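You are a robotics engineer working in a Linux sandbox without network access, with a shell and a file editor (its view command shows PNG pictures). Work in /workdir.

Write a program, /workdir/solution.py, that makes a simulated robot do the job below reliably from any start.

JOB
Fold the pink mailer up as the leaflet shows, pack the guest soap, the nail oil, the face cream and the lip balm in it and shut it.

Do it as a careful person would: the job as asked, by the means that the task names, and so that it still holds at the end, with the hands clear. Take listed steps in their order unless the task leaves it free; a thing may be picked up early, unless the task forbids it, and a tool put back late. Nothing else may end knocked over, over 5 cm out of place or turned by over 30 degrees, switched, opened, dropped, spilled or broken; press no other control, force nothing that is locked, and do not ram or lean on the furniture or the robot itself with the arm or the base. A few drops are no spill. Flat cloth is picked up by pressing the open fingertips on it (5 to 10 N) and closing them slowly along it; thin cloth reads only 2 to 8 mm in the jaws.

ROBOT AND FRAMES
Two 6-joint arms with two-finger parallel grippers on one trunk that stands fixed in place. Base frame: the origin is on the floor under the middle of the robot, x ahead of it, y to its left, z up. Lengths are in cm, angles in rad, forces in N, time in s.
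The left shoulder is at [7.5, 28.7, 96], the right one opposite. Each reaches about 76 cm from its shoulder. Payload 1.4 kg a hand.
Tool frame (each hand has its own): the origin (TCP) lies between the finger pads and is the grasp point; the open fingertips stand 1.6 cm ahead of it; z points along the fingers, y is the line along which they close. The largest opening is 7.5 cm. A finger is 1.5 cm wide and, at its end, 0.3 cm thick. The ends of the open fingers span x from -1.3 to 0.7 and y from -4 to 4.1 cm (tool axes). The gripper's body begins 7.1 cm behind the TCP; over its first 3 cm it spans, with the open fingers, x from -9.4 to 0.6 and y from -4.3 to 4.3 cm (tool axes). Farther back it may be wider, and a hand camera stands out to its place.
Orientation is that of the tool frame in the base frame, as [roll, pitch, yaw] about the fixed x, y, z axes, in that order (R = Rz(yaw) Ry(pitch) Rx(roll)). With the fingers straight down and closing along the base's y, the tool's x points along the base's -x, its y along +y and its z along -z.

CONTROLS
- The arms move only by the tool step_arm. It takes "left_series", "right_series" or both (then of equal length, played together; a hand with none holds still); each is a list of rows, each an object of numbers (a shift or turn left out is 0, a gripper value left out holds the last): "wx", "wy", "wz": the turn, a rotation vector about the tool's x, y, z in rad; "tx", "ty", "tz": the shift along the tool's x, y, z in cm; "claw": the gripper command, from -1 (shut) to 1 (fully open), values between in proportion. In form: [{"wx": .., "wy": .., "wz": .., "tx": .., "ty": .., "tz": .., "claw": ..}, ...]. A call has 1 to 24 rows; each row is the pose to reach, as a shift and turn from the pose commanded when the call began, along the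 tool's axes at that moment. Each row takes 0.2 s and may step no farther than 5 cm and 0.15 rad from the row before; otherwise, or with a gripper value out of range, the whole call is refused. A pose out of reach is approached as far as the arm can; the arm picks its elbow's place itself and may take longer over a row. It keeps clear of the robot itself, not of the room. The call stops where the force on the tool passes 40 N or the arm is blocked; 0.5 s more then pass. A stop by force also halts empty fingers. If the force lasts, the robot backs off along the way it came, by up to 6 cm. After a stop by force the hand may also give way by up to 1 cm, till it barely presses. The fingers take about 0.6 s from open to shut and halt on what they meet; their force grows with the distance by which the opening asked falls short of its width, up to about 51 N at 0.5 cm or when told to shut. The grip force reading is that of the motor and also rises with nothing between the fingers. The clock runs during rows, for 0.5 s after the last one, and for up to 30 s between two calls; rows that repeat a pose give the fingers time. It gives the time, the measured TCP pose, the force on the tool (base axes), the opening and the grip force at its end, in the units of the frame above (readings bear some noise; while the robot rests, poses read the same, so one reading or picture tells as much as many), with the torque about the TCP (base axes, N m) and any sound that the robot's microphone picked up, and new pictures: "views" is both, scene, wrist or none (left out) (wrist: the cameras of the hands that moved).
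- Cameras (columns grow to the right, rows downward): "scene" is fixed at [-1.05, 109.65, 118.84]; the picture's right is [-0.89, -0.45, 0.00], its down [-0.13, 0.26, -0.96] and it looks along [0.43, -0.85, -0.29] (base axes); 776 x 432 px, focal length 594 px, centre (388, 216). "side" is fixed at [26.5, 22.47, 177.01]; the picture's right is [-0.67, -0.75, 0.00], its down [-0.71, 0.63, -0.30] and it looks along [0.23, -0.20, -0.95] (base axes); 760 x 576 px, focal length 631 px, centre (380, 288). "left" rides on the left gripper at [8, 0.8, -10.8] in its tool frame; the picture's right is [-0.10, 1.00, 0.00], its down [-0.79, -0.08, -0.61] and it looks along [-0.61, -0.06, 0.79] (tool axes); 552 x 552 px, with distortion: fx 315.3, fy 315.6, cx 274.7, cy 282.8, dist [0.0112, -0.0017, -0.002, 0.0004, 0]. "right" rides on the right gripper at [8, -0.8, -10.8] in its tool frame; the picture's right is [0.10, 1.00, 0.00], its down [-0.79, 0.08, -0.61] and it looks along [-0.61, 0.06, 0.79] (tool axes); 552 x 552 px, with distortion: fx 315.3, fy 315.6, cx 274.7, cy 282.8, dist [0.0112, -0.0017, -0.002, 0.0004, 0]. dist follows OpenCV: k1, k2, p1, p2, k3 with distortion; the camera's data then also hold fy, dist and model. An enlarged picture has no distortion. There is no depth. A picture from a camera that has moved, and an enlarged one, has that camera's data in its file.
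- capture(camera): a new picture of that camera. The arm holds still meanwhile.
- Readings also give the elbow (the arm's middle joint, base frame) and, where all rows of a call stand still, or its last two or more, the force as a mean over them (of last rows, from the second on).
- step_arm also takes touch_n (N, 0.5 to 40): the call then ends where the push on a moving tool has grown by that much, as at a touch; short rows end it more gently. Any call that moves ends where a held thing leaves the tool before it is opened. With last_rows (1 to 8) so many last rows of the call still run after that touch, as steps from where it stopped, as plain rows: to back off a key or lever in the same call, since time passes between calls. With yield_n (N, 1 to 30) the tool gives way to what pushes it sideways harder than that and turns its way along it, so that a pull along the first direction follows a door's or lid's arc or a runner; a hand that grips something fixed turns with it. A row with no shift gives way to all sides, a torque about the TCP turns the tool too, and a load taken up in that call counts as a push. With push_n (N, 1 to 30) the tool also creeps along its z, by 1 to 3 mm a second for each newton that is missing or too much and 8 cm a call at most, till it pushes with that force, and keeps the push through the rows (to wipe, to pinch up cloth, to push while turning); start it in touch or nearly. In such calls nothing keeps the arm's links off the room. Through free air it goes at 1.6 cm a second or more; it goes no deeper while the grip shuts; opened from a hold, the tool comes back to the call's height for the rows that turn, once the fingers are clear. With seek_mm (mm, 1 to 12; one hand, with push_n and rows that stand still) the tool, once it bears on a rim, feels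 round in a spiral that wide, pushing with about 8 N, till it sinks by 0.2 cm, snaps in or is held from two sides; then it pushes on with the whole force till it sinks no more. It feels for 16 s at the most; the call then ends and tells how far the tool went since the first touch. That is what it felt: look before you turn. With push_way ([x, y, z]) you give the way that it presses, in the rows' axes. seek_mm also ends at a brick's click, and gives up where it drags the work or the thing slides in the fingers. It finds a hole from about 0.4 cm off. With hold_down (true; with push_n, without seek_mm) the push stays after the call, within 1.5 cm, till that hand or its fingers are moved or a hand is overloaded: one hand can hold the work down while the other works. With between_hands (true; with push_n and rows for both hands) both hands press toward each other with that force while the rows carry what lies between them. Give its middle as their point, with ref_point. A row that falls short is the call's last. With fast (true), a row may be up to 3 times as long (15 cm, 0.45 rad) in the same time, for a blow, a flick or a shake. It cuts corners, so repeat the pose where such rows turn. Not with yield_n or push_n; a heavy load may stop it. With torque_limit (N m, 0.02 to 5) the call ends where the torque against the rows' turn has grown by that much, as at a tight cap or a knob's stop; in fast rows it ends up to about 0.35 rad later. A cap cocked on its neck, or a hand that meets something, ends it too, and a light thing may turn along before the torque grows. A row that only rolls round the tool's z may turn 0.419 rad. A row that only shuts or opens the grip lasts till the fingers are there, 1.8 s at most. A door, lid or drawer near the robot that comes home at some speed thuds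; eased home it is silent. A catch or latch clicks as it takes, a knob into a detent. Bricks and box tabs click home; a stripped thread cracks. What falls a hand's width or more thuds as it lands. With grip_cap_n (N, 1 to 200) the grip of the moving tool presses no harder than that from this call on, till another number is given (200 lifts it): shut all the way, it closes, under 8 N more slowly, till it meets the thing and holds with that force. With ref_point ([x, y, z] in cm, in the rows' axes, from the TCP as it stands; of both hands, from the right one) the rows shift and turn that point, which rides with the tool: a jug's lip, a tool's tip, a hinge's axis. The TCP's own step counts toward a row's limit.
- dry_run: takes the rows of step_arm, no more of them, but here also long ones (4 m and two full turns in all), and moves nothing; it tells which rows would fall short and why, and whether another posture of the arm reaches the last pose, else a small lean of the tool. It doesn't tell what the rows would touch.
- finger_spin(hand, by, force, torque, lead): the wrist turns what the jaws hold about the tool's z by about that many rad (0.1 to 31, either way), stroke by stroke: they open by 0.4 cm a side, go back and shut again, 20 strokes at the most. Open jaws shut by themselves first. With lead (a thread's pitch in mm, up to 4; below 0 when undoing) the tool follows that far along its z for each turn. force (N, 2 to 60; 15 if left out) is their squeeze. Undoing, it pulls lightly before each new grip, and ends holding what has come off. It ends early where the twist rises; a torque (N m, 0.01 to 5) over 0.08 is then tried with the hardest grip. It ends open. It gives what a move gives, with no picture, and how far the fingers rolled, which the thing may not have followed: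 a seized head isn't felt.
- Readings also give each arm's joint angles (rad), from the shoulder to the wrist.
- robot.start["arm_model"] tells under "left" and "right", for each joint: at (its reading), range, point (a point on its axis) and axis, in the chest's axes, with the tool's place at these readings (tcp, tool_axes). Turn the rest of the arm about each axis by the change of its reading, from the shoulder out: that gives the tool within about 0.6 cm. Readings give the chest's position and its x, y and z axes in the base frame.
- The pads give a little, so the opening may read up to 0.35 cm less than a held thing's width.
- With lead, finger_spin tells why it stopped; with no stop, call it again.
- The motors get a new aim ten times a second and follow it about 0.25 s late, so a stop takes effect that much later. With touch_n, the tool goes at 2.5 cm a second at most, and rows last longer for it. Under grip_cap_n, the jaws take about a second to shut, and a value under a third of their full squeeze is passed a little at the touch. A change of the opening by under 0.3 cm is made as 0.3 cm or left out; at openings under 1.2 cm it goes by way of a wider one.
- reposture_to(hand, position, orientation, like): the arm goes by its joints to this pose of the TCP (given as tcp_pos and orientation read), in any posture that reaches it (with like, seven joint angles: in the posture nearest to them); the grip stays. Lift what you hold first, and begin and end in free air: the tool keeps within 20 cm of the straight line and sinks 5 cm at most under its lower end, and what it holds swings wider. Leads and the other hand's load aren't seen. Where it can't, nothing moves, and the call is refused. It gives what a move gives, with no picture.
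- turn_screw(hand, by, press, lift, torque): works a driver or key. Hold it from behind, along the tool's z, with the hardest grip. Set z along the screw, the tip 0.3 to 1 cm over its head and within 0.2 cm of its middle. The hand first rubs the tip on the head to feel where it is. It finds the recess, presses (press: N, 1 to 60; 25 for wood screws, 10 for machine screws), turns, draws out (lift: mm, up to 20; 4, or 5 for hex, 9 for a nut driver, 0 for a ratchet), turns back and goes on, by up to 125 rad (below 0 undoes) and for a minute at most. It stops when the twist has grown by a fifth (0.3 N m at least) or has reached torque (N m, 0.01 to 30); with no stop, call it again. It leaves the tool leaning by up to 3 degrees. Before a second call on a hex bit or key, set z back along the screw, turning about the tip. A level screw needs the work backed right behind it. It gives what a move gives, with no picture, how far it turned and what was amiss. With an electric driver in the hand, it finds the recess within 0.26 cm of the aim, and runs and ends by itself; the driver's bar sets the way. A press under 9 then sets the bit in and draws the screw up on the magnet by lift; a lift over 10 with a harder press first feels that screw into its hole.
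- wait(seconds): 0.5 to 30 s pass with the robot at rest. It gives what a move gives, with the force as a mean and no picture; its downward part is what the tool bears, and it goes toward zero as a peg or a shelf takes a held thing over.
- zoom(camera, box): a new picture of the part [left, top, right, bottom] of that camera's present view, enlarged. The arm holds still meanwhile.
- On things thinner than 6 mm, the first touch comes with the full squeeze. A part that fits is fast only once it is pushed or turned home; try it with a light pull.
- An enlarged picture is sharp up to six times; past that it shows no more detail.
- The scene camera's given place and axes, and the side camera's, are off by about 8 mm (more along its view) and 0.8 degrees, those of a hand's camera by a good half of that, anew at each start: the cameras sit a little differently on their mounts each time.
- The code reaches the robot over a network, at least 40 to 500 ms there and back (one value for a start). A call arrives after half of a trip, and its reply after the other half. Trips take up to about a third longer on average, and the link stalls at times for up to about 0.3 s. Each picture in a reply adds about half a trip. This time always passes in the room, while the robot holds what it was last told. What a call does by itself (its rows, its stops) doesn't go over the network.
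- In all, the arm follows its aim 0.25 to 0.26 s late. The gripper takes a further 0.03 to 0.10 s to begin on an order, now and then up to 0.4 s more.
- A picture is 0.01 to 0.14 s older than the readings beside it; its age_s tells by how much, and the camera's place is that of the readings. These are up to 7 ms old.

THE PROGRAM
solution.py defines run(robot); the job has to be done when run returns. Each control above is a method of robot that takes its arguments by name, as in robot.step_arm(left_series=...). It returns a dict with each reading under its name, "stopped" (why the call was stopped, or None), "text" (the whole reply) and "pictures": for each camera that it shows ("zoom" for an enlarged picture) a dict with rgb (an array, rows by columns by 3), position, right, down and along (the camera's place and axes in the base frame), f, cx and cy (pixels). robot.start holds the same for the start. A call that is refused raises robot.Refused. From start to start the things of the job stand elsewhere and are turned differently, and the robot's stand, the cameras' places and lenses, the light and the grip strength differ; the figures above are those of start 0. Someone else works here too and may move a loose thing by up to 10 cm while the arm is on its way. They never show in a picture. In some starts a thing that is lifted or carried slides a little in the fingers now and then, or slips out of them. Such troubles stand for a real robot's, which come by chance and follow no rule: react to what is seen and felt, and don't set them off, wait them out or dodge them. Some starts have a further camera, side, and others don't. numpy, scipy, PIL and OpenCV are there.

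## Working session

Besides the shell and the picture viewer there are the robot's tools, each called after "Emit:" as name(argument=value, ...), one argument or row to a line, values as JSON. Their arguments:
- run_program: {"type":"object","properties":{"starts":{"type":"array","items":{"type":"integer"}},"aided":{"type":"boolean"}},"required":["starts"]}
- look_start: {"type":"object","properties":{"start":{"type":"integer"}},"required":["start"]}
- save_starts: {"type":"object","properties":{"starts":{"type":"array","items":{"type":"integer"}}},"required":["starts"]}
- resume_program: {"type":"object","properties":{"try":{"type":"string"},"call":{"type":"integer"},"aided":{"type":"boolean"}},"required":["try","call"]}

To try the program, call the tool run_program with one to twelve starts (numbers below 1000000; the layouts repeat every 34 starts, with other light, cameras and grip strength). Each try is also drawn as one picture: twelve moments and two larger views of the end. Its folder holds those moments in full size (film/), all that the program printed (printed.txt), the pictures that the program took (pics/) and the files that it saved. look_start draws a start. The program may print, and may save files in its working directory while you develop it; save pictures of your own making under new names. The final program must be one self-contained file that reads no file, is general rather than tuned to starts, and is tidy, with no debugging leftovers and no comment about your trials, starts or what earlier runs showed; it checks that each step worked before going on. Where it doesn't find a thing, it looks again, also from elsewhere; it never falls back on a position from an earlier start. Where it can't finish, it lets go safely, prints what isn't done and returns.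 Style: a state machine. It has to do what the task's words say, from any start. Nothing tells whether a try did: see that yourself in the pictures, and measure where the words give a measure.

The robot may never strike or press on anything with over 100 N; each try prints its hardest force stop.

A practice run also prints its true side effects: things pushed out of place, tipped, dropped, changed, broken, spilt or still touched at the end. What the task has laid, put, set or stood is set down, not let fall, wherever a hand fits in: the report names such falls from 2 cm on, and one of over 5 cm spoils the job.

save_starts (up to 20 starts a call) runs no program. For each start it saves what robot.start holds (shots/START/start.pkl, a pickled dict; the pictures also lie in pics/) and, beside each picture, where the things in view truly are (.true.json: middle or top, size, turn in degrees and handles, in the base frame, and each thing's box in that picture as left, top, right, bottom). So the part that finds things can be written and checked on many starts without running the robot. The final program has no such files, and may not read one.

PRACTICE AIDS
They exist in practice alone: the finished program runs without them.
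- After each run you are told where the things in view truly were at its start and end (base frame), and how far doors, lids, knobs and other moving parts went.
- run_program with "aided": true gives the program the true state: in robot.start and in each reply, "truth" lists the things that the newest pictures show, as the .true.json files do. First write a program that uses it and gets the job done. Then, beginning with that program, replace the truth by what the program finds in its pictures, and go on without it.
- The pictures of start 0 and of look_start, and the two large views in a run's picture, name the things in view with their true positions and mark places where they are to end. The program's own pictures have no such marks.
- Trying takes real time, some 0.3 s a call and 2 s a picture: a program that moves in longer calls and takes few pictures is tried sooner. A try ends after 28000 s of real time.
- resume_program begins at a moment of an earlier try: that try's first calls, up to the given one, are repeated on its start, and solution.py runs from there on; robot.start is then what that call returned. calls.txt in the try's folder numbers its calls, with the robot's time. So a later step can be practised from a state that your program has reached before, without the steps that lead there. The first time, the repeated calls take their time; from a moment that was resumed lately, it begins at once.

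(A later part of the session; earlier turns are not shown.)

```bash
cd /workdir && for s in 2 3 4; do python dev/sum.py 054 $s; done
```

```text
== 054_start2
SURVEY 65 true (42.34 26.30 -5.9) (42.33 26.31 -6.0) est (42.10 26.85 -5.5) misfit 31 views 20 / 23 spots 0 edge 30.5 board [ 47.15 -16.    74.  ]
T:13 left hand cannot look there; turning_page drag > 74  (39 22 -4) 
[l-0.18 @74] > 95  front=62 back=36
front [r-0.24 @95] > 111  front=73
front [l-0.15 @111] > 128  front=80
back carry > 140  (36 23 5) front=77
[l-0.30 @140] > 161  back=80
ear l front ear carry > 172  (40 23 -1) 
[l-0.17 @172] > 186  front=83 lfe=90 ERR front+8
ear l back ear carry > 198  (42 18 36) 
[l-0.43 @198] > 211  back=71 lbe=85
ear r front ear [r-0.80 @211] > 226  front=77 rfe=87
ear r back ear carry > 237  (35 26 16) 
[r-0.71 @237] > 250  rbe=82
tilting l [l-0.58 @250] > 262  lo=28
tilting r [l-0.15 @262] > 275  ro=29
rolls l carry > 287  (45 16 15) rt=3
[l-1.26 @287] > 324  front=82 back=79 lo=52 rbe=84 ro=9 lt=39 li=65
ridge l [l-0.38 @324] > 339  
rolls r carry > 351  (40 24 14) back=76
[r-3.72 @351] {371 ] left hand out of reach, : ro} T:371 a move was cut short: out of reach; {372 ] left hand out of reach, : ro} {374 ] right hand out of reach, : r} > 374 n0 front=90 back=85 ro=90 rt=70 ri=110
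{375 ] left hand out of reach, : ro} > 381  (35 20 25) front=82 back=80 lt=46 li=58 rfe=88 rbe=45 ro=51 rt=38 ri=69 ERR li-8 rbe-37
ridge l carry > 392  (37 13 6) back=77 ERR li-6 rbe-36
[l-0.33 @392] > 407  lt=38 li=67
ridge r carry > 419  (39 21 5) 
[r-0.45 @419] > 435  tuck=-3 ERR rbe-35
rolls l [l-2.91 @435] T:449 right lost card; > 455  (39 19 7) back=80 lt=40
ridge l [l-0.42 @455] > 469  tuck=0 rbe=88 ERR rbe+6 rt+5 ri-5
ridge r [r-0.88 @469] T:477 a move was cut short: stopped in row 13 (right hand): arm was blocked; commanded pose is now measured one; > 485  rt=46 ri=62 ERR rt+8 ri-7
ridge r [r-0.89 @485] > 500  rbe=84 ERR ri-10
rolls l [l-2.55 @500] T:514 right lost card; > 520  (39 16 9) back=79 li=71 ri=57 ERR rt+12 ri-12
ridge l [l-0.39 @520] > 535   ERR ri-11
ridge r carry > 546  (41 20 16) li=73 ERR rt+12 ri-12
[r-0.45 @546] > 560   ERR rt+13 ri-13
rolls l [l-2.54 @560] T:574 right lost card; > 580  (42 18 18) lt=40 li=71 ro=45 ri=54 tuck=-3 ERR rt+16 ri-15
ridge r [r-0.73 @580] > 595  ro=53 ERR rt+13 ri-15
ridge l [l-0.45 @595] > 612  tuck=0 lbe=90 ro=50 rt=54 ERR rt+17 ri-16
rolls l [l-2.49 @612] T:625 right lost card; > 631  (43 16 19) lt=44 ro=47 rt=57 ri=51 ERR lbe+5 lt+6 li-5 ri-18
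ridge l [l-0.39 @631] > 645  back=77 lbe=85 rt=38 ri=68
END 648 2088.9 clicks 0 cpu 315 {'left': array([0.
== 054_start3
SURVEY 55 true (46.18 23.16 7.7) (46.21 23.19 8.1) est (45.72 23.04 7.8) misfit 36 views 20 / 24 spots 0 edge 30.2 board [60.36 49.27 74.  ]
turning_page drag > 65  (41 14 9) 
[r-0.64 @65] T:71 right lost card; > 76  
turning_page [r-0.49 @76] T:83 right lost card; > 89  
turning_page [r-0.56 @89] T:95 right lost card; > 100  
   (x5 more)
turning_page [r-0.52 @160] T:166 right lost card; > 172  back=4
turning_page [r-0.53 @172] > 192  back=36 front=61
front [r-0.19 @192] > 212  front=68
front [r-0.16 @212] > 229  front=81
back [l-0.42 @229] > 248  back=78
ear l front ear [l-0.60 @248] {253 ] left hand out of reach, : ro} T:253 a move was cut short: out of reach; {255 ] right hand out of reach, : r} > 255 n0 
> 261  (39 10 14) back=74
ear l front ear [l-0.65 @261] {265 ] left hand out of reach, : ro} T:265 a move was cut short: out of reach; > 272  (32 7 4) front=75 back=70
ear l front ear carry > 283  (38 7 -9) 
[l-0.16 @283] > 297  lfe=88
ear l back ear [l-0.59 @297] > 311  lbe=84
ear r front ear carry > 322  (38 2 7) 
[r-0.39 @322] > 336  rfe=85
ear r back ear carry > 347  (39 18 -25) rfe=88
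[r-0.67 @347] > 361  rbe=84
tilting l [l-0.00 @361] > 372  lo=28 lt=3
tilting r [l-0.00 @372] > 385  lt=0 ro=24
rolls l carry > 396  (42 16 6) rt=3
[l-1.29 @396] > 434  (42 18 5) front=81 back=79 lo=50 rfe=93 ro=52 rt=41 lt=58 li=47 ri=53 ERR li-24 rfe+5 rt-12 ri+14
ridge r [r-0.41 @434] > 449  lfe=86 lt=36 li=68 rfe=90 rt=37 ri=56 ERR rt-17 ri+16
ridge l [l-0.41 @449] > 465  rfe=87 rbe=82 ERR rt-17 ri+18
rolls l [l-2.62 @465] T:478 right lost card; > 484  (42 16 7)  ERR rt-16 ri+16
ridge l [l-0.38 @484] > 498  rt=40 ERR rt-14 ri+16
ridge r [r-0.43 @498] > 513  tuck=-3 ERR rt-13 ri+16
rolls l [l-2.79 @513] T:526 right lost card; > 532  (43 13 8) tuck=0 lt=42 li=65 ERR lt+8 li-8 rt-13 ri+15
ridge l [l-0.38 @532] > 547  li=68 rfe=87 tuck=-3 ERR lt+5 li-5 rt-12 ri+14
ridge r [r-0.38 @547] > 562  tuck=0 lfe=87 rt=45 ri=48 ERR rt-8 ri+9
rolls l [l-2.79 @562] T:575 right lost card; > 586 n4 (43 11 9) lt=44 li=65 ERR lt+10 li-8 ri+8
ridge l [l-0.38 @586] > 600  tuck=-3 ERR lt+8 li-8 rt-6 ri+6
ridge r [r-0.52 @600] > 615  tuck=0 lt=38 li=70 rfe=90 rbe=85 ri=50 ERR ri+10
rolls r [r-2.63 @615] T:628 left lost card; > 634  (43 13 9) lt=43 li=64 rt=58 ri=55 ERR lt+9 li-9 rt+9 ri-9
ridge l [l-0.37 @634] > 649   ERR li-9 rt+9 ri-10
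rolls r [r-2.69 @649] T:662 left lost card; > 668  front=91 back=84 lbe=89 lt=48 li=61 ro=90 rt=68 ri=108 lid=-3 ERR lt+14 li-13 rt-5
ridge r [r-0.08 @668] <click, click> > 683  back=88 lid=0 lbe=86 rt=62 ERR li-13 rbe-6 rt-31 ri+21
ridge l [l-0.34 @683] > 698  lt=60 ri=112 ERR lt+5 li-5 rt-31
roll l [l-1.14 @698] > 714  lo=89 li=117 ERR lbe-5 lt-16 li+13 rt-32
END 716 2287.6 clicks 2 cpu 385 {'left': array([0.
== 054_start4
SURVEY 52 true (42.24 14.58 -4.6) (42.23 14.60 -4.6) est (41.24 14.63 -4.6) misfit 36 views 21 / 23 spots 0 edge 27.0 board [58.1  77.22 74.  ]
turning_page [l-0.40 @52] T:58 left lost card; > 64  (41 15 -6) 
turning_page [l-0.38 @64] > 84  front=62 back=36
front [l-0.26 @84] > 102  front=79
back carry > 114  (34 11 -4) 
[l-0.23 @114] > 133  front=82 back=76 lid=6 lbe=-3 rbe=-4 ERR front+5 (-0.51 0.02 0.0)
ear l front ear [l-0.25 @133] > 147  back=73 lfe=90 rw=-3 ERR front+7 lid+6 (-0.70 0.09 0.3)
ear l back ear [l-0.84 @147] {151 ] right hand out of reach, : r} T:151 a move was cut short: out of reach; {152 ] right hand out of reach, : r} {153 ] right hand out of reach, : r} > 153 n0 
{154 ] right hand out of reach, : r} {155 ] right hand out of reach, : r} > 155 n0 
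{156 ] right hand out of reach, : r} {157 ] right hand out of reach, : r} > 157 n0 
   (x7 more)
{172 ] right hand out of reach, : r} > 178  lid=5 rw=0 ERR front+5 (-0.51 0.09 0.2)
ear l back ear carry > 189  (41 11 21) lid=0 lbe=0 rbe=0
[l-0.72 @189] > 203  lbe=82
ear r front ear [r-0.14 @203] > 217  front=74 rfe=84
ear r back ear carry > 228  (38 13 -4) rfe=87
[r-1.01 @228] > 242  back=71 rbe=84
tilting l [l-0.03 @242] > 253  lo=30
tilting r [r-0.00 @253] > 265  ro=28
rolls l [l-1.74 @265] > 310 n6 (39 15 -6) front=80 back=80 lo=52 ro=49 lt=39 li=66 rt=43 ri=57 ERR li-5 rt-10 ri+15
ridge l [l-0.34 @310] > 324  ro=52 ERR rt-12 ri+13
ridge r [r-0.49 @324] > 339   ERR rt-11 ri+11
rolls l [l-3.05 @339] T:353 right lost card; > 359  (39 13 -6) li=71 ERR rt-9 ri+10
ridge l [l-0.40 @359] > 374  ri=49 ERR rt-7 ri+8
ridge r [r-0.41 @374] > 389  rt=49 ERR rt-5 ri+5
rolls l carry > 400  (43 12 35) ri=43
[l-3.10 @400] T:414 right lost card; > 420  (44 10 34) back=80 ri=40
ridge l carry > 432  (46 10 17) back=77 ro=52 ri=43
[l-0.34 @432] > 446  lt=41 rt=54 ri=40 tuck=-3 ERR lt+6 li-5
ridge r [r-0.47 @446] > 461  tuck=0 rt=60 ri=35 ERR li-6 rt+7 ri-7
rolls l [l-2.92 @461] T:474 right lost card; > 480  (47 7 17) lt=46 li=64 ERR lt+10 li-9 ri-8
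ridge l [l-0.44 @480] > 494   ERR lt+10 li-10 ri-9
rolls r [r-2.60 @494] T:508 left lost card; > 514  (46 10 17) rt=49 ri=64 ERR lt+9 li-8
ridge l [l-0.39 @514] > 529   ERR lt+8 li-8
ridge r [r-0.45 @529] > 545  lt=40 li=68 rt=43 ri=70 ERR lt+5 li-5 rt-6 ri+6
rolls l [l-2.56 @545] T:560 right lost card; > 566  (48 7 17) lt=43 rt=47 ERR lt+7 li-7
ridge l [l-0.36 @566] > 582  rt=50 ri=65 ERR lt+6 li-7
ridge r carry > 593  (38 10 2)  ERR lt+6 li-7
[r-0.40 @593] > 608   ERR lt+5 li-5
rolls l [l-2.56 @608] T:622 right lost card; END 626 2032.0 clicks 0 cpu 814 {'left': array([0.
```

```bash
cd /workdir && cat src/f_strokes.py
```

```text
# ---------------------------------------------------------------- strokes

CURLED = 60  # degrees at the top and inner creases from which on a side flap is taken by its outer wall


def hand_pose(at, heading=0, lean=0, pitch=0, twist=0, outer=0):
    """The tool poses that put the fingertips at a point; angles are in degrees.

    The heading (from v) tells which way is outward. The hand leans that way, pitches in the plane of its
    fingers and twists about its own axis. The point lies `outer` cm outward of the middle between the tips.
    """
    corner = 0.6 * np.abs(np.sin(pitch * DEG))
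    return (shift(*np.transpose(at)) @ turn(EZ, heading * DEG) @ turn(EX, -lean * DEG) @ shift(0, -outer, corner)
            @ turn(EY, pitch * DEG) @ shift(z=TIP) @ turn(EZ, twist * DEG) @ DOWN)


def spot(u, v, z):
    return np.column_stack(np.broadcast_arrays(u, v, z))


def steps(first, last, most):
    """Evenly spaced values after the first, up to the last."""
    return np.linspace(first, last, int(np.ceil(abs(last - first) / most)) + 1)[1:]


def heading_of(direction):
    return np.arctan2(-direction[0], direction[1]) / DEG


def rest_angle(angle, dwell=0.0):
    """Where a crease springs back to after it was held at an angle for so long."""
    return (0.66 - 0.12 * np.exp(-dwell / 7)) * (angle - 12)


def effort(rest, angle):
    """The share of its full moment with which a crease that rests at one angle resists being held at another."""
    return np.clip((angle - rest) / (12 + 0.6 * rest), -1, 1)


def side_parts(side):
    return [name for name in NAMES if side in name and 'wing' not in name]


def card_gaps(mailer, poses, openings, touched=(), behind=0.0):
    """How far hands stay from the card, but for fingertips on the touched panels; gaps near the tips count for more."""
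    back, radii = BEHIND_TIP[:len(HAND_BALLS)], HAND_BALLS[:, 3]
    balls = hand_balls(mailer.pose @ poses, openings)
    distance = np.minimum(mailer.distance(balls, [name for name in NAMES if name not in touched]),
                          np.where(back > behind, mailer.distance(balls, touched), np.inf))
    return ((distance - radii) * np.clip(7 / back, 1, 3)).min(-1)


@dataclasses.dataclass
class Key:
    """A moment of a stroke: the mailer's shape, and pose, opening and push for each of the stroke's ways."""
    shape: Mailer
    pose: np.ndarray = None
    opening: np.ndarray = 0.0
    force: np.ndarray = 0.0
    touched: tuple = ()
    behind: float = 4.5
    pace: float = 1.0
    dwell: float = 0.0
    held: bool = True
    steered: bool = False
    pinched: bool = False


class Stroke:
    """Many ways for a hand to make one stroke on the mailer, while the other hand may hold it down."""

    def __init__(self, mailer, random, count, **first):
        self.mailer, self.random, self.count = mailer, random, count
        self.holding = lambda: holding_down(self, (-11, -21), (22, 21))
        self.latest, self.keys, self.pause = Key(mailer, **first), [], None
        self.gaps, self.costs = np.full(count, 9.0), np.zeros(count)
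        self.suits, self.sequels = dict.fromkeys(SIDE, np.zeros(count)), []

    def between(self, low, high):
        return self.random.uniform(low, high, self.count)

    def either(self, *values):
        return self.random.choice(values, self.count)

    def add(self, **changes):
        key = self.latest = dataclasses.replace(self.latest, **{'dwell': 0.0, 'pinched': False, **changes})
        key.opening, key.force = np.broadcast_to(key.opening, self.count), np.broadcast_to(key.force, (self.count, 3))
        self.keys.append(key)
        if changes.keys() & {'shape', 'pose', 'opening'}:
            self.keep_clear(key.shape)

    def hold_during(self, work, force):
        """The hand presses down, and pauses while the other one works."""
        self.add(force=self.latest.force * [1, 1, 0] - force * EZ, pace=1.3)
        self.pause = len(self.keys) - 1
        for key in work[::-2]:
            if key.held:
                self.keep_clear(key.shape)

    def keep_clear(self, shape):
        key, clear = self.latest, self.gaps > 0
        gaps = card_gaps(shape, key.pose[clear], key.opening[clear], key.touched, key.behind)
        self.gaps[clear] = np.minimum(self.gaps[clear], gaps)

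    def leg(self, way, k):
        """The poses, openings and forces of the rows that lead to key k."""
        last, key = self.keys[k - 1:k + 1]
        begin, end = last.pose[way] @ shift(z=TIP), key.pose[way] @ shift(z=TIP)
        move = as_six(inv(begin) @ end)
        size = max(np.linalg.norm(move[:3]), np.linalg.norm(move[3:]) / 0.1, abs(key.opening[way] - last.opening[way]) / 1.2,
                   np.linalg.norm(key.force[way] - last.force[way]) / 2.5, 0.01)
        count = [np.ceil(size / key.pace)]
        return (np.array([begin @ nudge(six) @ shift(z=-TIP) for six in subdivided([0 * move, move], count)]),
                subdivided([last.opening[way], key.opening[way]], count), subdivided([last.force[way], key.force[way]], count))


def holding_down(work, low, high):
    """Both fingertips press on card between two corners that stays flat while the other hand works."""
    flat = np.flatnonzero(np.all([key.shape.frames()[:, 2, 2] > np.cos(8 * DEG) for key in work.keys if key.held], 0))
    ways = work.random.uniform([*low, -180, -56, 2], [*high, 180, 30, 7], (80000, 5))
    for x, y in itertools.product((-1, 1), (-1j, 1j)):
        corner = ways[:, :2] @ [1, 1j] + (x + y * (ways[:, 4] / 2 + 0.7)) * np.exp(1j * ways[:, 2] * DEG)
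        ways = ways[np.isin(panel_at(np.c_[corner.real, corner.imag]), flat)]
    u, v, heading, pitch, opening = ways[:10000].T
    stroke = Stroke(work.mailer, work.random, len(u), touched=np.array(NAMES)[flat], behind=6, opening=opening, pace=0.7)
    stroke.costs += np.maximum(np.maximum(np.abs(u) - HALF_DEPTH, np.abs(v) - HALF_WIDTH), 0) / 80
    for height in (3, 0):
        stroke.add(pose=hand_pose(spot(u, v, CARD + height), heading, 0, pitch))
    stroke.hold_during(work.keys, 19)
    stroke.add(force=0.0)
    stroke.add(pose=stroke.keys[0].pose)
    return stroke


class Hook(Stroke):
    """The pad of the outer finger catches the edge of a panel and takes it along as a level crease folds."""

    def aim(self, crease, panel, edge, leans, pitches=(-50, 50), lying='base'):
        self.crease, self.panel, self.edge, self.lying = crease, panel, edge, lying
        self.away = np.cross(EZ, CREASE_AXIS[NAMES.index(panel)])
        self.lean, self.pitch, self.twist = self.between(*leans), self.between(*pitches), self.either(0, 180)
        self.costs += np.abs(self.pitch) / pitches[1] / 3

    def move(self, angle, depth, push=0.0, squeeze=None, down=0.0, gap=0.0, raised=0.0, **changes):
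        """The edge lies so deep on the pad, which pushes across the card, squeezes along it and presses down."""
        shape = self.mailer.changed({self.crease: angle}, lying=self.lying)
        opening = np.interp(angle, [15, 50], [WIDE, 2.5])
        frame = shape.frame(self.panel)
        along, normal = frame[:3, :3] @ self.away, frame[:3, 2]
        rise = np.arctan2(along[2], along @ self.away)
        slope = np.maximum((90 - self.lean) * DEG, rise)[:, None]
        tip = (apply(frame, self.edge) - depth * (np.cos(slope) * self.away + np.sin(slope) * EZ)
               - CARD / 2 * normal + gap * self.away + raised * EZ)
        lever = ((self.edge - CREASE_AT[NAMES.index(self.crease)]) @ self.away)[:, None] - depth * (slope == rise)
        push = push * CREASE_MOMENT[self.crease] / lever
        if squeeze is None:
            squeeze = push * np.tan(np.maximum(slope - rise + np.interp(angle, [60, 90, 125, 150], [-15, 15, 25, 15]) * DEG, 0))
        self.add(shape=shape, pose=hand_pose(tip, heading_of(self.away), self.lean, self.pitch, self.twist, opening / 2),
                 opening=opening, force=push * normal - squeeze * along - down * EZ, **changes)

    def fold(self, angle, depth, dwell):
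        """Folds the crease to an angle, and goes back with it till it is at rest."""
        start = self.mailer[self.crease]
        rest = max(rest_angle(angle, dwell), start)
        self.move(start, depth, gap=depth, raised=depth + 2)
        self.move(start, depth, gap=depth)
        for now in np.r_[start, steps(start, angle, 17)]:
            self.move(now, depth, effort(start, now), pace=0.9, dwell=dwell * (now == angle), steered=now > start)
        for now in steps(angle, rest, 25):
            self.move(now, depth, effort(rest, now), pace=1.0, steered=False)
        self.move(rest, depth, gap=2.0)
        self.move(rest, depth, gap=2.5, raised=depth + 2.5, pace=1.5)
        return self


def front_edge(stroke):
    return spot(-11.43, stroke.between(2.8, 7.3) * stroke.either(-1, 1), 0)


def turning_page(mailer, random):
    """With the lid held down, the front is lifted like a page, which breaks the back crease.

    The fingers then take the front wall and set it down upright, which breaks its crease too.
    """
    stroke = Hook(mailer, random, 1200, touched=('front', 'base'))
    stroke.aim('back', 'front', front_edge(stroke), (6, 12), (-35, 35), 'back')
    stroke.holding = lambda: holding_down(stroke, (8, -12), (14, 12))

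    def grip(back, front, opening=0.0, outer=0.0, lying='back', **changes):
        shape = mailer.changed({'back': back, 'front': front}, lying=lying)
        pose = hand_pose(stroke.edge + 2.8 * EX, heading_of(-EX), 90, stroke.pitch, stroke.twist, outer)
        stroke.add(shape=shape, pose=shape.frame('front') @ pose, opening=opening, **changes)

    start = max(mailer['back'], 9)
    if mailer['back'] < 7:
        stroke.move(0, 0, gap=0.35, raised=2.5)
        stroke.move(0, 0, gap=0.35, pace=0.7)
        stroke.move(0, 0, gap=0.35, down=2.5)
        stroke.move(0, 0, squeeze=2.5, down=2.5, pace=0.4)
        stroke.move(0, 0, squeeze=7, down=5.5, pace=0.8, dwell=0.1)
        stroke.move(0, 0, squeeze=7, pace=1.5)
        stroke.move(12, 0, 1, squeeze=7)
        stroke.move(32, 0, 1, squeeze=6.5, dwell=0.1)
        stroke.move(12, 0, squeeze=1)
        stroke.move(12, 0, gap=1.2)
    else:
        stroke.move(start, 2, gap=1.5, raised=4.5)
    stroke.move(start, 2, gap=1.2, pace=0.8)
    stroke.move(start, 2, squeeze=1.5)
    for now in steps(start, 62, 15):
        stroke.move(now, 2, effort(start, now), dwell=0.1 * (now == 62))
    grip(78, 0, 2.5, 1.1, behind=6, force=[2, 0, 0])
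    grip(78, 0, dwell=5, pinched=True)
    grip(58, 30, force=0.0)
    grip(35, 55)
    grip(0, 90, held=False)
    grip(35, 110, lying='base', dwell=6)
    grip(35, 80, lying='base')
    stroke.add(shape=mailer.changed({'back': 35, 'front': 60}), opening=4.5)
    stroke.add(pose=stroke.latest.pose @ shift(z=-5))
    return stroke


def raising_front(mailer, random, angle, dwell):
    stroke = Hook(mailer, random, 600, touched=('front',))
    stroke.aim('front', 'front', front_edge(stroke), (45 - min(mailer['front'], 60), 30))
    return stroke.fold(angle, 1.2, dwell)


def raising_back(mailer, random, angle, dwell):
    """The back wall is folded by way of a wing of the lid, whose creases are still stiff; one wing is kept flat."""
    stroke = Hook(mailer, random, 3000, touched=('left wing', 'right wing'))
    share = stroke.between(0.45, 0.7)
    sides = [s for side, s in SIDE.items() if mailer[f'{side} wing'] > mailer[f'{OTHER[side]} wing'] - 7 or mailer.rolled(side)]
    edge = spot(21.65 - 1.72 * share, stroke.either(*sides) * (8.2 + 4.87 * share), 0)
    stroke.aim('back', 'lid', edge, (25 - min(mailer['back'], 60), 45))
    return stroke.fold(angle, 2.4, dwell)


class Pinch(Stroke):
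    """The fingers take a panel by its faces and move with it."""

    def take(self, panel, at, away, pitches, depth, opening=3.5):
        self.panel, self.away, self.depth = panel, away, depth
        self.pitch = self.between(*pitches)
        self.grip = hand_pose(at - depth * away, heading_of(away), 90, self.pitch, self.either(0, 180))
        self.move(self.mailer, depth + 2.5, opening=opening, touched=(panel,), behind=depth + 3)
        self.move(self.mailer)
        self.add(opening=0.0, dwell=0.4, pinched=True)

    def move(self, shape, drawn=0.0, **changes):
        self.add(shape=shape, pose=shape.frame(self.panel) @ shift(*drawn * self.away) @ self.grip, **changes)

    def leave(self):
        self.add(opening=self.keys[0].opening, force=0.0, dwell=0.2, pace=1.0)
        self.move(self.latest.shape, self.depth + 2.5)
        return self


def taking_front(mailer, random, count=100):
    stroke = Pinch(mailer, random, count, held=False)
    stroke.take('front', spot(-11.43, stroke.between(-7, 7), 0), -EX, (-50, 50), 2.8)
    stroke.costs += np.abs(stroke.pitch) / 150
    return stroke


def tilting(mailer, random, side, angle):
    """The mailer is tilted onto a side flap, which the table so bends up."""
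    stroke, name = taking_front(mailer, random, 500), f'{side} outer'
    rest = rest_angle(angle, 5)
    for now in np.r_[steps(0, angle, 15), steps(angle, 0, 15)]:
        stroke.move(mailer.changed({name: now}, lying=name), dwell=5 * (now == angle))
    stroke.latest.shape = mailer.changed({name: rest})
    return stroke.leave()


def folding_ear(mailer, random, name, angle, dwell):
    return pushing(mailer, random, name, 4.2, (6.8, 7.7) if 'back' in name else (-7.7, -6.8), angle, dwell)


def pushing(mailer, random, name, radius, along, angle, dwell, steered=False):
    """The tip of the shut fingers pushes a panel to an angle and lets it spring back."""
    stroke = Stroke(mailer, random, 30000, touched=(name,), behind=1.5)
    along, start = stroke.between(*along), mailer[name]
    way = np.sign(angle - start)
    rest = max(rest_angle(angle, dwell), start) if way > 0 else start
    first = np.array([stroke.between(-80, 80), stroke.between(-80, 80), stroke.between(-180, 180)])
    change = random.normal(0, abs(angle - start) / 4, first.shape)
    stroke.costs += np.linalg.norm(change, axis=0) / 400

    def move(now, push=0.0, gap=0.0, drawn=0.0, **changes):
        lean, pitch, twist = first + change * (now - start) / (angle - start)
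        pose = turn(EX, -lean * DEG) @ turn(EY, pitch * DEG) @ turn(EZ, twist * DEG)
        middle = mailer.by_crease(name, along, radius, now, -CARD / 2)
        normal = (mailer.by_crease(name, along, radius, now, way - CARD / 2) - middle)[0]
        offset = gap + CARD / 2 + np.abs(normal @ pose[:, :3, :3]) @ [0.6, 0.3, 0]
        stroke.add(shape=mailer.changed({name: now}), **changes,
                   force=-normal * abs(push) * CREASE_MOMENT[name] / radius,
                   pose=shift(*(middle + np.outer(offset, normal)).T) @ pose @ shift(z=TIP + drawn) @ DOWN)

    move(start, gap=1.2, drawn=5)
    move(start, gap=1.2)
    for now in np.r_[start, steps(start, angle, 20)]:
        move(now, effort(start, now), pace=0.6, dwell=dwell * (now == angle), steered=steered and now != start)
    for now in steps(angle, rest, 25):
        move(now, effort(rest, now), pace=0.7, steered=False)
    move(rest, gap=1.2)
    move(rest, gap=1.2, drawn=5, pace=1.2)
    return stroke


def drawing_up(stroke, side, force):
    """The fingers take an ear of the back wall and draw that wall upright."""
    shape, s, ear = stroke.latest.shape, SIDE[side], f'{side} back ear'
    upright = shape.changed({'back': 92, ear: 90})
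    grip = hand_pose((1.8, 9 * s, 2.6), heading_of(s * EY), 0, -s * stroke.between(30, 55), stroke.either(0, 180))
    first = shape.frame(ear) @ inv(upright.frame(ear)) @ grip
    stroke.add(pose=shift(z=3.5) @ first, opening=3.0, touched=side_parts(side), behind=7.5)
    stroke.add(pose=first)
    stroke.add(opening=0.0, pace=0.6)
    stroke.add(shape=upright, pose=grip, force=-force * np.array([0.5, 0, 0.86]), dwell=1)
    return stroke


def releasing(stroke, height):
    stroke.add(force=0.0)
    stroke.add(opening=3.5, pace=1.0)
    stroke.add(pose=shift(z=height) @ stroke.latest.pose, pace=1.4)
    return stroke


def righting(mailer, random, side):
    return releasing(drawing_up(Stroke(mailer, random, 300), side, 9), 5.5)


def holding_front(work):
    """The fingers hold the front wall upright and press it on the table."""
    stroke = taking_front(work.mailer, work.random, 1500)
    stroke.move(work.mailer.changed({'front': 92}), force=-3 * EZ)
    stroke.hold_during(work.keys, 15)
    stroke.add(force=0.0)
    return stroke.leave()


class Roll(Stroke):
    """A hand works on a side flap. Points and forces are complex numbers: outward is real, upward imaginary."""

    def aim(self, side, pitches):
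        self.sign, self.names = SIDE[side], [f'{side} {part}' for part in FLAP]
        self.start = np.array([self.mailer[name] for name in self.names])
        self.u, self.pitch, self.twist = self.between(-1, 1.5), -self.sign * self.between(*pitches), self.either(0, 180)
        self.latest.shape = self.mailer.changed({'front': 90})
        self.holding = lambda: holding_front(self)

    def shaped(self, angles):
        return self.mailer.changed({'front': 90, 'back': max(self.mailer['back'], 85), **dict(zip(self.names, angles))})

    def point(self, angles, v):
        """The place of a point on the flap's outer face."""
        at = self.shaped(angles).frame(self.names[2 * (v > 15.5)]) @ [0, self.sign * v, -CARD / 2, 1]
        return complex(self.sign * at[1], at[2])

    def move(self, angles, tip, lean=0.0, opening=0.0, force=0j, finger=-1, **changes):
        """Puts the tip of the inner (-1) or the outer (1) finger at a point."""
        pose = hand_pose(spot(self.u, self.sign * tip.real, tip.imag), heading_of(self.sign * EY), lean, self.pitch, self.twist, finger * opening / 2)
        self.add(shape=self.shaped(angles), pose=pose, opening=opening, force=[0, self.sign * force.real, force.imag], **changes)

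    def push(self, angles, force, opening, slant=0.0, offset=0j, **changes):
        """The inner finger pushes on the flap near its edge."""
        rise = sum(angles)
        lean = slant * np.interp(rise, [100, 220], [1, 0])
        tip = self.point(angles, 21.37) + offset - np.exp(1j * np.maximum(90 - lean, rise) * DEG) * (1.3 + 1j * np.interp(rise, [150, 190], [0.3, 0]))
        self.move(angles, tip, lean, opening, 1j * force * np.exp(1j * rise * DEG), **changes)


def rolling_side(mailer, random, side):
    """A side flap is pushed up and over the ears, and the fingers close on the double wall and hold it."""
    stroke = Roll(mailer, random, 2000)
    stroke.aim(side, (5, 45))
    start, slant = stroke.start, stroke.between(15, 40)
    if sum(start[1:]) < CURLED:
        if not mailer.rolled(OTHER[side]):
            releasing(drawing_up(stroke, side, 4), 4.5)
        stroke.push(start, 0, 0, slant, -3 + 4j, touched=stroke.names, behind=4.5, pace=1.6)
        stroke.push(start, 0, 0, slant, 2.5 + 4j)
        stroke.push(start, 0, 0, slant, 2.0, pace=1.0)
        for now in np.r_[start[0], steps(start[0], 90, 15)]:
            stroke.push((now, *start[1:] + 5 * (now > start[0])), 0.8, np.interp(now, [45, 90], [0, 5]), slant, pace=0.8)
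        for angles, force in (((91, 22, 8), 1.6), ((91, 45, 12), 1.8), ((90, 70, 16), 2.0), ((89, 88, 24), 2.0)):
            if sum(angles) > 90 + sum(start[1:]):
                stroke.push(angles, force, 7.0, slant, pace=0.7, steered=True)
    else:
        stroke.move(start, stroke.point(start, 13.3) + 3 + 7j, slant, WIDE, finger=1, touched=side_parts(side), behind=5)
        for now, offset, force in ((start[0], 3, 0), (start[0], 1, 0), (75, 0.3, -1.2), (90, 0, -2.2)):
            stroke.move((now, *start[1:]), stroke.point((now, *start[1:]), 13.3) + offset, slant, WIDE, force, 1, pace=0.8)
        stroke.move((90, 50, 66), 5.0 + 4.9j, 15, 4.7, -2.5)
    for angles, force in (((90, 75, 52), -1.5 - 2j), ((90, 78, 66), -3 - 1.5j), ((90, 76, 85), -4), ((90, 72, 100), -4)):
        tip = stroke.point(angles, 20)
        stroke.move(angles, tip, 0, 9.5 - tip.real, force, touched=side_parts(side), steered=False, pace=0.5)
    stroke.move((90, 70, 110), 8.6 + 1.9j, 0, 0.78, dwell=1.5)
    stroke.hold_during([], 14)
    stroke.add(force=0.0)
    for opening, tip in ((1.6, 9.8 + 1.9j), (7.0, 9.9 + 1.9j), (7.0, 9.9 + 5j), (7.0, 12 + 10j)):
        stroke.move((90, 80, 100), tip, 0, opening, finger=1, pace=1.0)
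    return stroke


def rolling_sides(mailer, random, first):
    """While one hand holds the side that it has rolled, the other one rights the back wall and rolls the second side."""
    stroke = rolling_side(mailer, random, first)
    upright = righting(stroke.keys[stroke.pause].shape, random, OTHER[first])
    stroke.sequels = [upright, rolling_side(upright.latest.shape, random, OTHER[first])]
    return stroke


def pressing_ridge(mailer, random, side):
    """The pad of the inner finger presses the top of a side down; the outer finger stands that side up if it has sprung open."""
    stroke = Roll(mailer, random, 2000, touched=side_parts(side), behind=5, pace=0.8)
    stroke.aim(side, (-20, 45))
    start, lean = stroke.start, stroke.between(57, 67)
    stroke.costs += np.abs(lean - 63) / 30
    upright, tip = (90, *start[1:]), 8.9 + 6.4j - 1.4 * np.exp(1j * (90 - lean) * DEG)
    if mailer.rolled(side):
        for height in (3, 0.6):
            stroke.move(start, tip + height * 1j, lean, 5.2)
    else:
        for now, offset, force in ((start[0], 5 + 3j, 0), (start[0], 1.2, 0), (72, 0.2, -2), (90, 0, -4)):
            stroke.move((now, *start[1:]), stroke.point((now, *start[1:]), 12) + offset, lean, WIDE, force, 1)
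        stroke.move(upright, tip, lean, 3.6, -4 - 1j)
        stroke.move(upright, tip, lean, 3.6, -4 - 12j, dwell=0.1)
    stroke.move((90, 90, min(start[2], 90)), tip - 0.4 - 0.5j, lean, 5.2, -3 - 21j, dwell=2.5, pace=0.3)
    stroke.move(upright, tip, lean, 5.2, pace=1.0)
    stroke.move(start, tip + 3 + 3j, lean, WIDE)
    stroke.move(start, tip + 8 + 7j, lean, WIDE, pace=1.4)
    return stroke


def folding_tuck(mailer, random, angle, dwell):
    """The fingers take the tuck and turn it, while they keep the lid upright."""
    stroke, start = Pinch(mailer, random, 3000), mailer['tuck']
    stroke.holding = lambda: holding_front(stroke)
    rest = max(rest_angle(angle, dwell), start)
    stroke.take('tuck', spot(27.45, stroke.between(-6, 6), 0), EX, (-85, 85), 3.2, 4.5)
    for now in steps(start, angle, 20):
        stroke.move(mailer.changed({'tuck': now}), force=1.3 * effort(start, now) * EX, dwell=dwell * (now == angle))
    for now in steps(angle, rest, 25):
        stroke.move(mailer.changed({'tuck': now}), force=1.3 * effort(rest, now) * EX)
    return stroke.leave()


def folding_wing(mailer, random, side, angle, dwell):
    """A wing is pushed near the lid's crease, where that bears the push."""
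    stroke = pushing(mailer, random, f'{side} wing', 3.9, (16.2, 17.0), angle, dwell, True)
    stroke.holding = lambda: holding_front(stroke)
    return stroke


def shutting(mailer, random):
    """The fingers straddle the tuck's crease and lead the tuck in behind the front wall; the rear one presses the lid home."""
    stroke = Stroke(mailer, random, 2000, held=False, touched=('lid', 'tuck'), behind=6, pace=0.6)
    v, pitch, twist = stroke.between(-3, 3), stroke.between(-50, 50), stroke.either(0, 180)
    start, slant = mailer['lid'], stroke.between(24, 32)
    stroke.costs += np.abs(pitch) / 150

    def straddle(lid, tuck, spread=0.0, drawn=0.0, **changes):
        shape, lean = mailer.changed({'lid': lid, 'tuck': tuck}), lid - slant
        tip, normal = shape.by_crease('tuck', v, 2.9), shape.frame('lid')[:3, 2]
        opening = spread + (shape.by_crease('lid', v, 0) - tip) @ normal / (spot(np.cos(lean * DEG), 0, np.sin(lean * DEG)) @ normal)
        stroke.add(shape=shape, pose=shift(z=drawn) @ hand_pose(tip, heading_of(-EX), lean, pitch, twist, opening / 2), opening=opening, **changes)

    def press(lid, lean, opening, drawn=0.0, **changes):
        shape = mailer.changed({'lid': lid, 'tuck': 180 - lid})
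        pose = hand_pose(shape.by_crease('lid', v, 8.3), heading_of(-EX), lean, pitch, twist, -opening / 2)
        stroke.add(shape=shape, pose=shift(z=drawn) @ pose, opening=opening, **changes)

    straddle(start, mailer['tuck'], 1.5, 3.5)
    straddle(start, mailer['tuck'], 1.5)
    for tuck, spread, force in ((90, 1.2, -3 * EZ), (115, 0.8, EX - 4 * EZ), (117, 0, -4.5 * EZ)):
        straddle(start, tuck, spread, force=turn(EY, -start * DEG)[:3, :3] @ force)
    for now in steps(start, 71, 18):
        straddle(now, 117, -0.3 * now / 71, force=-np.interp(now, [15, 45], [4.5, 2.2]) * EZ, pace=0.7)
    press(78, 25, 4.2, force=-2.5 * EZ, pace=0.5)
    press(90, 0, 5.0, force=-4 * EZ, dwell=0.1)
    press(90, 0, 5.0, force=-12 * EZ, dwell=3)
    press(90, 0, 5.0, force=0.0, pace=1.0)
    press(90, 0, 5.0, 5)
    return stroke
```

```bash
cd /workdir && cat src/b_box.py src/g_plan.py
```

```text
# ---------------------------------------------------------------- the mailer

CARD = 0.3
HALF_DEPTH, HALF_WIDTH = 5.68, 9.33
WALLS, FLAP = ('front', 'back'), ('outer', 'top', 'inner')
YIELD = np.array([0.8, 1.1, 0])  # N cm at which each cm of a crease along u or v gives way


def _arc(u, v, radius, first, last, count):
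    return [(u + radius * np.cos(a), v + radius * np.sin(a)) for a in np.linspace(first, last, count) * DEG]


def _both_halves(half):
    return half + [(u, -v) for u, v in half[::-1] if abs(v) > 1e-6]


def _make_panels():
    """For each panel of the flat blank: its parent, a point and the axis of its crease, and its outline."""
    panels = {
        'base': (None, (0, 0), (1, 0), _both_halves([(-5.68, 9.33), (5.68, 9.33)])),
        'front': ('base', (-5.68, 0), (0, 1),
                  _both_halves([(-5.68, 9.0), (-11.43, 9.0)] + _arc(-11.43, 0, 1.05, 90, 0, 4))),
        'back': ('base', (5.68, 0), (0, -1), _both_halves([(5.68, 9.0), (11.4, 9.0)])),
        'lid': ('back', (11.4, 0), (0, -1), _both_halves([(11.4, 8.2), (22.3, 8.2)])),
        'tuck': ('lid', (22.3, 0), (0, -1), _both_halves([(22.3, 7.73)] + _arc(25.25, 5.53, 2.2, 90, 0, 5)))}
    ear = [(6.0, 9.0), (6.0, 13.75), (6.4, 14.22), (9.65, 14.22), (11.05, 11.7), (11.25, 9.0)]
    wing = [(11.65, 8.2), (12.1, 9.65), (13.0, 10.85), (14.4, 12.0), (16.25, 13.07), (19.93, 13.07), (21.65, 8.2)]
    for side, s in SIDE.items():
        for name, parent, crease, outline in (
                ('front ear', 'front', 9.0, [(-u, v) for u, v in ear]),
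                ('back ear', 'back', 9.0, ear),
                ('outer', 'base', 9.33, [(-5.78, 9.33), (5.78, 9.33), (5.78, 15.15), (-5.78, 15.15)]),
                ('top', f'{side} outer', 15.15, [(-5.38, 15.15), (5.38, 15.15), (5.35, 15.85), (-5.35, 15.85)]),
                ('inner', f'{side} top', 15.85, [(-5.35, 15.85), (5.35, 15.85), (5.05, 21.37), (4.0, 21.37), (3.8, 21.7),
                                                (2.1, 21.7), (1.9, 21.37), (-1.9, 21.37), (-2.1, 21.7), (-3.8, 21.7),
                                                (-4.0, 21.37), (-5.05, 21.37)]),
                ('wing', 'lid', 8.2, wing)):
            panels[f'{side} {name}'] = (parent, (0, s * crease), (s, 0), [(u, s * v) for u, v in outline])
    return panels


PANELS = _make_panels()
NAMES = list(PANELS)
LATCHED = {name: {'top': 93, 'inner': 86}.get(name.split()[-1], 89.7) for name in NAMES if name.split()[-1] in (*WALLS, *FLAP, 'ear')}
PARENT = [NAMES.index(p[0]) if p[0] else -1 for p in PANELS.values()]
CREASE_AT = np.array([(*p[1], 0.0) for p in PANELS.values()])
CREASE_AXIS = np.array([(*p[2], 0.0) for p in PANELS.values()])
OUTLINES = [np.array([(u, v, 0.0) for u, v in p[3]]) for p in PANELS.values()]
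CREASE_MOMENT = {name: np.ptp(outline[np.abs((outline - at) @ np.cross(axis, EZ)) < 0.01] @ (axis * YIELD))
                 for name, outline, at, axis in list(zip(NAMES, OUTLINES, CREASE_AT, CREASE_AXIS))[1:]}
HULLS = [ConvexHull(outline[:, :2]).equations for outline in OUTLINES]


def _ancestry():
    """[i, j] tells whether panel i moves with the crease of panel j."""
    moves = np.eye(len(NAMES), dtype=bool)
    for i in range(1, len(NAMES)):
        moves[i] |= moves[PARENT[i]]
    return moves


def _panel_chart():
    chart = np.full((1000, 1000), 255, np.uint8)
    for i, outline in enumerate(OUTLINES):
        cv2.fillPoly(chart, [np.round((outline[:, :2] + [15, 25]) * 320).astype(np.int32)], i, shift=4)
    return chart


MOVES_WITH = _ancestry()
PANEL_CHART = _panel_chart()


def panel_at(points):
    """The number of the panel at these points of the flat blank; 255 off it."""
    cell = np.clip(np.nan_to_num((points[..., :2] + [15, 25]) * 20 + 0.5), 0, 999).astype(int)
    return PANEL_CHART[cell[..., 1], cell[..., 0]]


def _rim_samples(spacing=0.5):
    """Points along all outlines: their panel, place, outward direction, and whether they lie on a cut edge."""
    rows = []
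    for i, outline in enumerate(OUTLINES):
        ends = np.roll(outline, -1, 0)
        winding = np.sign(np.cross(outline, ends)[:, 2].sum())
        for a, b in zip(outline, ends):
            count = int(np.linalg.norm(b - a) / spacing)
            outward = winding * np.cross(unit(b - a), EZ)
            rows += [(i, a + (b - a) * (k + 0.5) / count, outward) for k in range(count)]
    panel, point, outward = map(np.array, zip(*rows))
    return panel, point, outward, panel_at(point + 0.12 * outward) == 255


def _face_samples():
    points = np.array([(u, v, 0.0) for u in np.arange(-11.3, 28) for v in np.arange(-21.0, 22)])
    panel = panel_at(points)
    return np.r_[panel[panel != 255], RIM_PANEL[RIM_CUT]], np.r_[points[panel != 255], RIM_POINT[RIM_CUT]]


RIM_PANEL, RIM_POINT, RIM_OUT, RIM_CUT = _rim_samples()
FACE_PANEL, FACE_POINT = _face_samples()


class Mailer:
    """The mailer's place (x, y, yaw), its creases' angles (in degrees when indexed) and the panel that it lies on."""

    def __init__(self, place, angles=None, lying='base'):
        self.place = np.array(place, float)
        self.lying = lying
        self.angles = np.zeros(len(NAMES)) if angles is None else np.array(angles, float)

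    def __getitem__(self, name):
        return self.angles[NAMES.index(name)] / DEG

    def rolled(self, side):
        return self[f'{side} outer'] > 80 and sum(self[f'{side} {part}'] for part in FLAP) > 258

    def changed(self, angles=(), place=None, lying='base'):
        other = Mailer(self.place if place is None else place, self.angles, lying)
        for name, angle in dict(angles).items():
            other.angles[NAMES.index(name)] = angle * DEG
        return other

    @property
    def pose(self):
        return on_table(self.place)

    def frames(self):
        """For each panel, the pose that takes it from the flat blank to where it is."""
        folds = np.tile(np.eye(4), (len(NAMES), 1, 1))
        folds[:, :3, :3] = Rotation.from_rotvec(CREASE_AXIS * self.angles[:, None]).as_matrix()
        folds[:, :3, 3] = CREASE_AT - np.einsum('nij,nj->ni', folds[:, :3, :3], CREASE_AT)
        for i in range(1, len(NAMES)):
            folds[i] = folds[PARENT[i]] @ folds[i]
        return self.pose @ shift(z=CARD / 2) @ inv(folds[NAMES.index(self.lying)]) @ folds

    def frame(self, name):
        """One panel's pose in the mailer's own frame."""
        return inv(self.pose) @ self.frames()[NAMES.index(name)]

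    def points(self):
        """Points all over the card."""
        return apply(self.frames()[FACE_PANEL], FACE_POINT[:, None])[:, 0]

    def distance(self, points, panels=NAMES):
        """How far points are from the card."""
        flat = np.ascontiguousarray(points.reshape(-1, 3).T, np.float32)
        nearest = np.full(flat.shape[1], np.inf, np.float32)
        for name, back, hull in zip(NAMES, inv(self.frames()), HULLS):
            if name in panels:
                planes = np.r_[back[2:3], hull @ back[[0, 1, 3]]].astype(np.float32)
                beyond = planes[:, :3] @ flat + planes[:, 3:]
                nearest = np.minimum(nearest, beyond[0]**2 + np.maximum(beyond[1:].max(0), 0)**2)
        return np.sqrt(nearest).reshape(points.shape[:-1]) - CARD / 2

    def by_crease(self, name, along, radius, angle=None, behind=0.0):
        """A point of the mailer's frame on a panel folded to an angle, or so far behind its outer face."""
        i = NAMES.index(name)
        shape = self if angle is None else self.changed({name: angle})
        flat = CREASE_AT[i] + np.multiply.outer(along, np.abs(CREASE_AXIS[i])) + radius * np.cross(EZ, CREASE_AXIS[i])
        return apply(inv(self.pose) @ shape.frames()[i], np.atleast_2d(flat - (behind + CARD / 2) * EZ))


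# ---------------------------------------------------------------- planning

HOLD_TWIST = 13.0  # N cm that a hold bears for each cm between its fingers


def sliding(forces):
    """What is left of pushes on the card after the friction that they cause themselves."""
    level = forces * [1, 1, 0]
    return unit(level) * np.maximum(np.linalg.norm(level, axis=-1) + 0.4 * np.minimum(forces[..., 2], 0), 0)[..., None]


def worth(margins):
    """Rates margins that are scaled so that 1 is plenty; any that is used up rules a choice out."""
    margins = np.nan_to_num(np.array(np.broadcast_arrays(*margins)), nan=-1.0)
    return np.where(margins.min(0) > 0, -(np.maximum(1 - margins, 0)**2).sum(0), -np.inf)


@dataclasses.dataclass
class Plan:
    """A hand and a way for a stroke, and the stroke and way with which the other hand holds the card."""
    score: float
    place: np.ndarray
    hand: str
    way: int
    hold: tuple


class Planner:
    """Chooses among the ways of one stroke, wherever the mailer lies."""

    def __init__(self, rig, stroke):
        self.rig, self.stroke, self.held = rig, stroke, stroke.keys[0].held
        merits = worth([stroke.gaps / 1.2]) - stroke.costs
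        self.ways = np.argsort(-merits)[:min(np.isfinite(merits).sum(), 3000)]
        self.merits = merits[self.ways]
        self.poses, self.openings, self.forces = (
            np.stack([getattr(key, part)[self.ways] for key in stroke.keys], 1) for part in ('pose', 'opening', 'force'))
        self.sequels = [Planner(rig, sequel) for sequel in stroke.sequels]

    def hold(self):
        return self.stroke.holding()

    def room_gaps(self, balls):
        """Gaps to the room and the robot; the fingers may touch the bare table."""
        gaps = self.rig.room.gaps(balls)
        touching = (gaps >= balls[..., 2] - BALL_RADII - TABLE - 0.01) & (gaps > -0.1) & (BEHIND_TIP < 6)
        return np.minimum(np.where(touching, 9.0, gaps).min(-1), body_gap(balls))

    def wrist_gaps(self, balls, place, keys):
        """Gaps between the card and the wrist or forearm, which are given for each of these keys."""
        behind = (BEHIND_TIP >= 20) & (BEHIND_TIP <= 30)
        balls = apply(self.stroke.mailer.pose @ inv(on_table(place)), balls[..., behind, :])
        return np.min([(key.shape.distance(balls[:, k]) - BALL_RADII[behind]).min(1) for k, key in enumerate(keys)], 0) + 0.5

    def _workers(self, hand, place, most):
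        """The best ways for a hand on its own: their scores, numbers and balls."""
        model, count = self.rig.arms[hand].model, len(self.stroke.keys)
        merits = self.merits + self.stroke.suits[hand][self.ways]
        rows = np.flatnonzero(np.isfinite(merits))
        for key in (0, -1, count // 3, 2 * count // 3):
            rows = rows[ease(model.joints(on_table(place) @ self.poses[rows, key])) > 0.04]
        rows = rows[:20 * most]
        q = model.joints(on_table(place) @ self.poses[rows])
        told = q + yielding(hand, q, self.forces[rows] @ on_table(place)[:3, :3].T)
        room = np.minimum(ease(q), joint_room(told) + 0.03).min(1)
        good = (room > 0.04) & (np.abs(np.diff(q, axis=1)).max((1, 2)) < 1.5)
        rows, room = rows[good], room[good]
        balls, told = (arm_balls(model, angles[good], self.openings[rows]) for angles in (q, told))
        gaps = np.min([self.room_gaps(balls).min(1), body_gap(told).min(1), self.wrist_gaps(balls, place, self.stroke.keys)], 0)
        scores = worth([room / 0.2, gaps / 1.5]) + merits[rows]
        held = [key.held for key in self.stroke.keys]
        return [(scores[k], rows[k], np.r_[balls[k, held], told[k, held]]) for k in np.argsort(-scores)[:most] if np.isfinite(scores[k])]

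    def _holders(self, hand, place, most):
        """Holds that a hand can take on its own: their scores, ways and balls."""
        model, first, last = self.rig.arms[hand].model, self.hold.keys[0], self.hold.keys[self.hold.pause]
        ways = np.flatnonzero(self.hold.gaps > 0.3)[:3000]
        above, poses = on_table(place) @ first.pose[ways], on_table(place) @ last.pose[ways]
        room = np.minimum(*(ease(model.joints(ends), 0.6) for ends in (above, shift(z=-3) @ poses)))
        rows = np.flatnonzero((room > 0.02) & (self.rig.room.depth[grid_cells(poses[:, :3, 3])] > 1 + last.opening[ways] / 2))
        rows = rows[np.argsort(-np.minimum(room[rows], 0.2), kind='stable')[:most]]
        ways, q = ways[rows], model.joints(poses[rows])
        told, openings = q + yielding(hand, q, last.force[ways]), last.opening[ways]
        balls, room = arm_balls(model, q, openings), np.fmin(room[rows], joint_room(told))
        keys = self.stroke.keys[::2]
        gaps = np.minimum(self.hold.gaps[ways], self.wrist_gaps(np.repeat(balls[:, None], len(keys), 1), place, keys))
        margins = [room / 0.2, self.room_gaps(balls) / 1.5, gaps / 2.0, (body_gap(arm_balls(model, told, openings)) - 0.5) / 2.5]
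        return worth(margins) - self.hold.costs[ways], ways, balls

    def plan(self, place, effort=12):
        """The best plan with the mailer at a place, or None."""
        best = None
        for hand in SIDE:
            workers = self._workers(hand, place, effort)
            if workers and self.held:
                hold_scores, holds, hold_balls = self._holders(OTHER[hand], place, 25 * effort)
                poses, openings = (getattr(self.hold.keys[self.hold.pause], part)[holds] for part in ('pose', 'opening'))
                if not np.isfinite(hold_scores).any():
                    continue
            if workers and self.sequels:
                workers = self._with_sequels(hand, place, workers)
            for score, row, balls in workers:
                hold = None
                if best is not None and score < best.score:
                    break
                if self.held:
                    levers = self.poses[row, :, :3, 3] - poses[:, None, :3, 3]
                    strain = np.abs(np.cross(levers, sliding(self.forces[row]))[..., 2]).max(1) / (HOLD_TWIST * np.maximum(openings, 2))
                    scores = hold_scores + 0.6 * worth([1 - strain])
                    scores[gap_between(hold_balls, balls[len(balls) // 2]) < 1.5] = -np.inf
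                    free = np.isfinite(scores)
                    scores[free] += worth([(gap_between(hold_balls[free], balls) - 1.5) / 3])
                    score, hold = score + scores.max(), (self.hold, holds[scores.argmax()])
                if np.isfinite(score) and (best is None or score > best.score):
                    best = Plan(score, place, hand, self.ways[row], hold)
        return best

    def beside(self, hand, place, postures):
        """For each posture (as balls) in which the other arm may stay, the score and number of a hand's best way."""
        workers = self._workers(hand, place, 40)
        if not workers:
            return np.full(len(postures), -np.inf), [None] * len(postures)
        scores = np.array([score + worth([(gap_between(postures, balls) - 1.5) / 3]) for score, _, balls in workers])
        return scores.max(0), [self.ways[workers[k][1]] for k in scores.argmax(0)]

    def _with_sequels(self, hand, place, workers):
        """The ways of a hand, rated also by the worst stroke that the other hand is to make beside it."""
        postures = np.array([balls[self.stroke.pause] for _, _, balls in workers])
        worst = np.min([sequel.beside(OTHER[hand], place, postures)[0] for sequel in self.sequels], 0)
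        rated = [(score + 0.5 * extra, row, balls) for (score, row, balls), extra in zip(workers, worst) if np.isfinite(extra)]
        return sorted(rated, key=lambda worker: -worker[0])

    def other_places(self, wanted=8):
        """Plans with the mailer moved to where there is room for it, the best first."""
        mailer, random, room = self.stroke.mailer, self.rig.random, self.rig.room
        places = random.uniform([24, -4, -130 * DEG], [54, 36, 150 * DEG], (5000, 3))
        places = places[room.conflicts(mailer, places, 3, 1.0) == 0]
        costs = (np.abs(places[:, 2] - mailer.place[2]) / 5 + np.abs(places[:, 2] - 20 * DEG) / 8
                 + np.linalg.norm(places[:, :2] - mailer.place[:2], axis=1) / 150
                 + np.linalg.norm(places[:, :2] - [34, 4], axis=1) / 80)
        plans = []
        for k in np.argsort(costs + random.uniform(0, 0.3, len(costs)))[:500]:
            plan = self.plan(places[k], 4)
            if plan is not None:
                plans.append((plan.score - costs[k], plan))
                if sum(plan.score > -0.6 for _, plan in plans) + len(plans) / 5 > wanted:
                    break
        return [plan for _, plan in sorted(plans, key=lambda entry: -entry[0])]
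```

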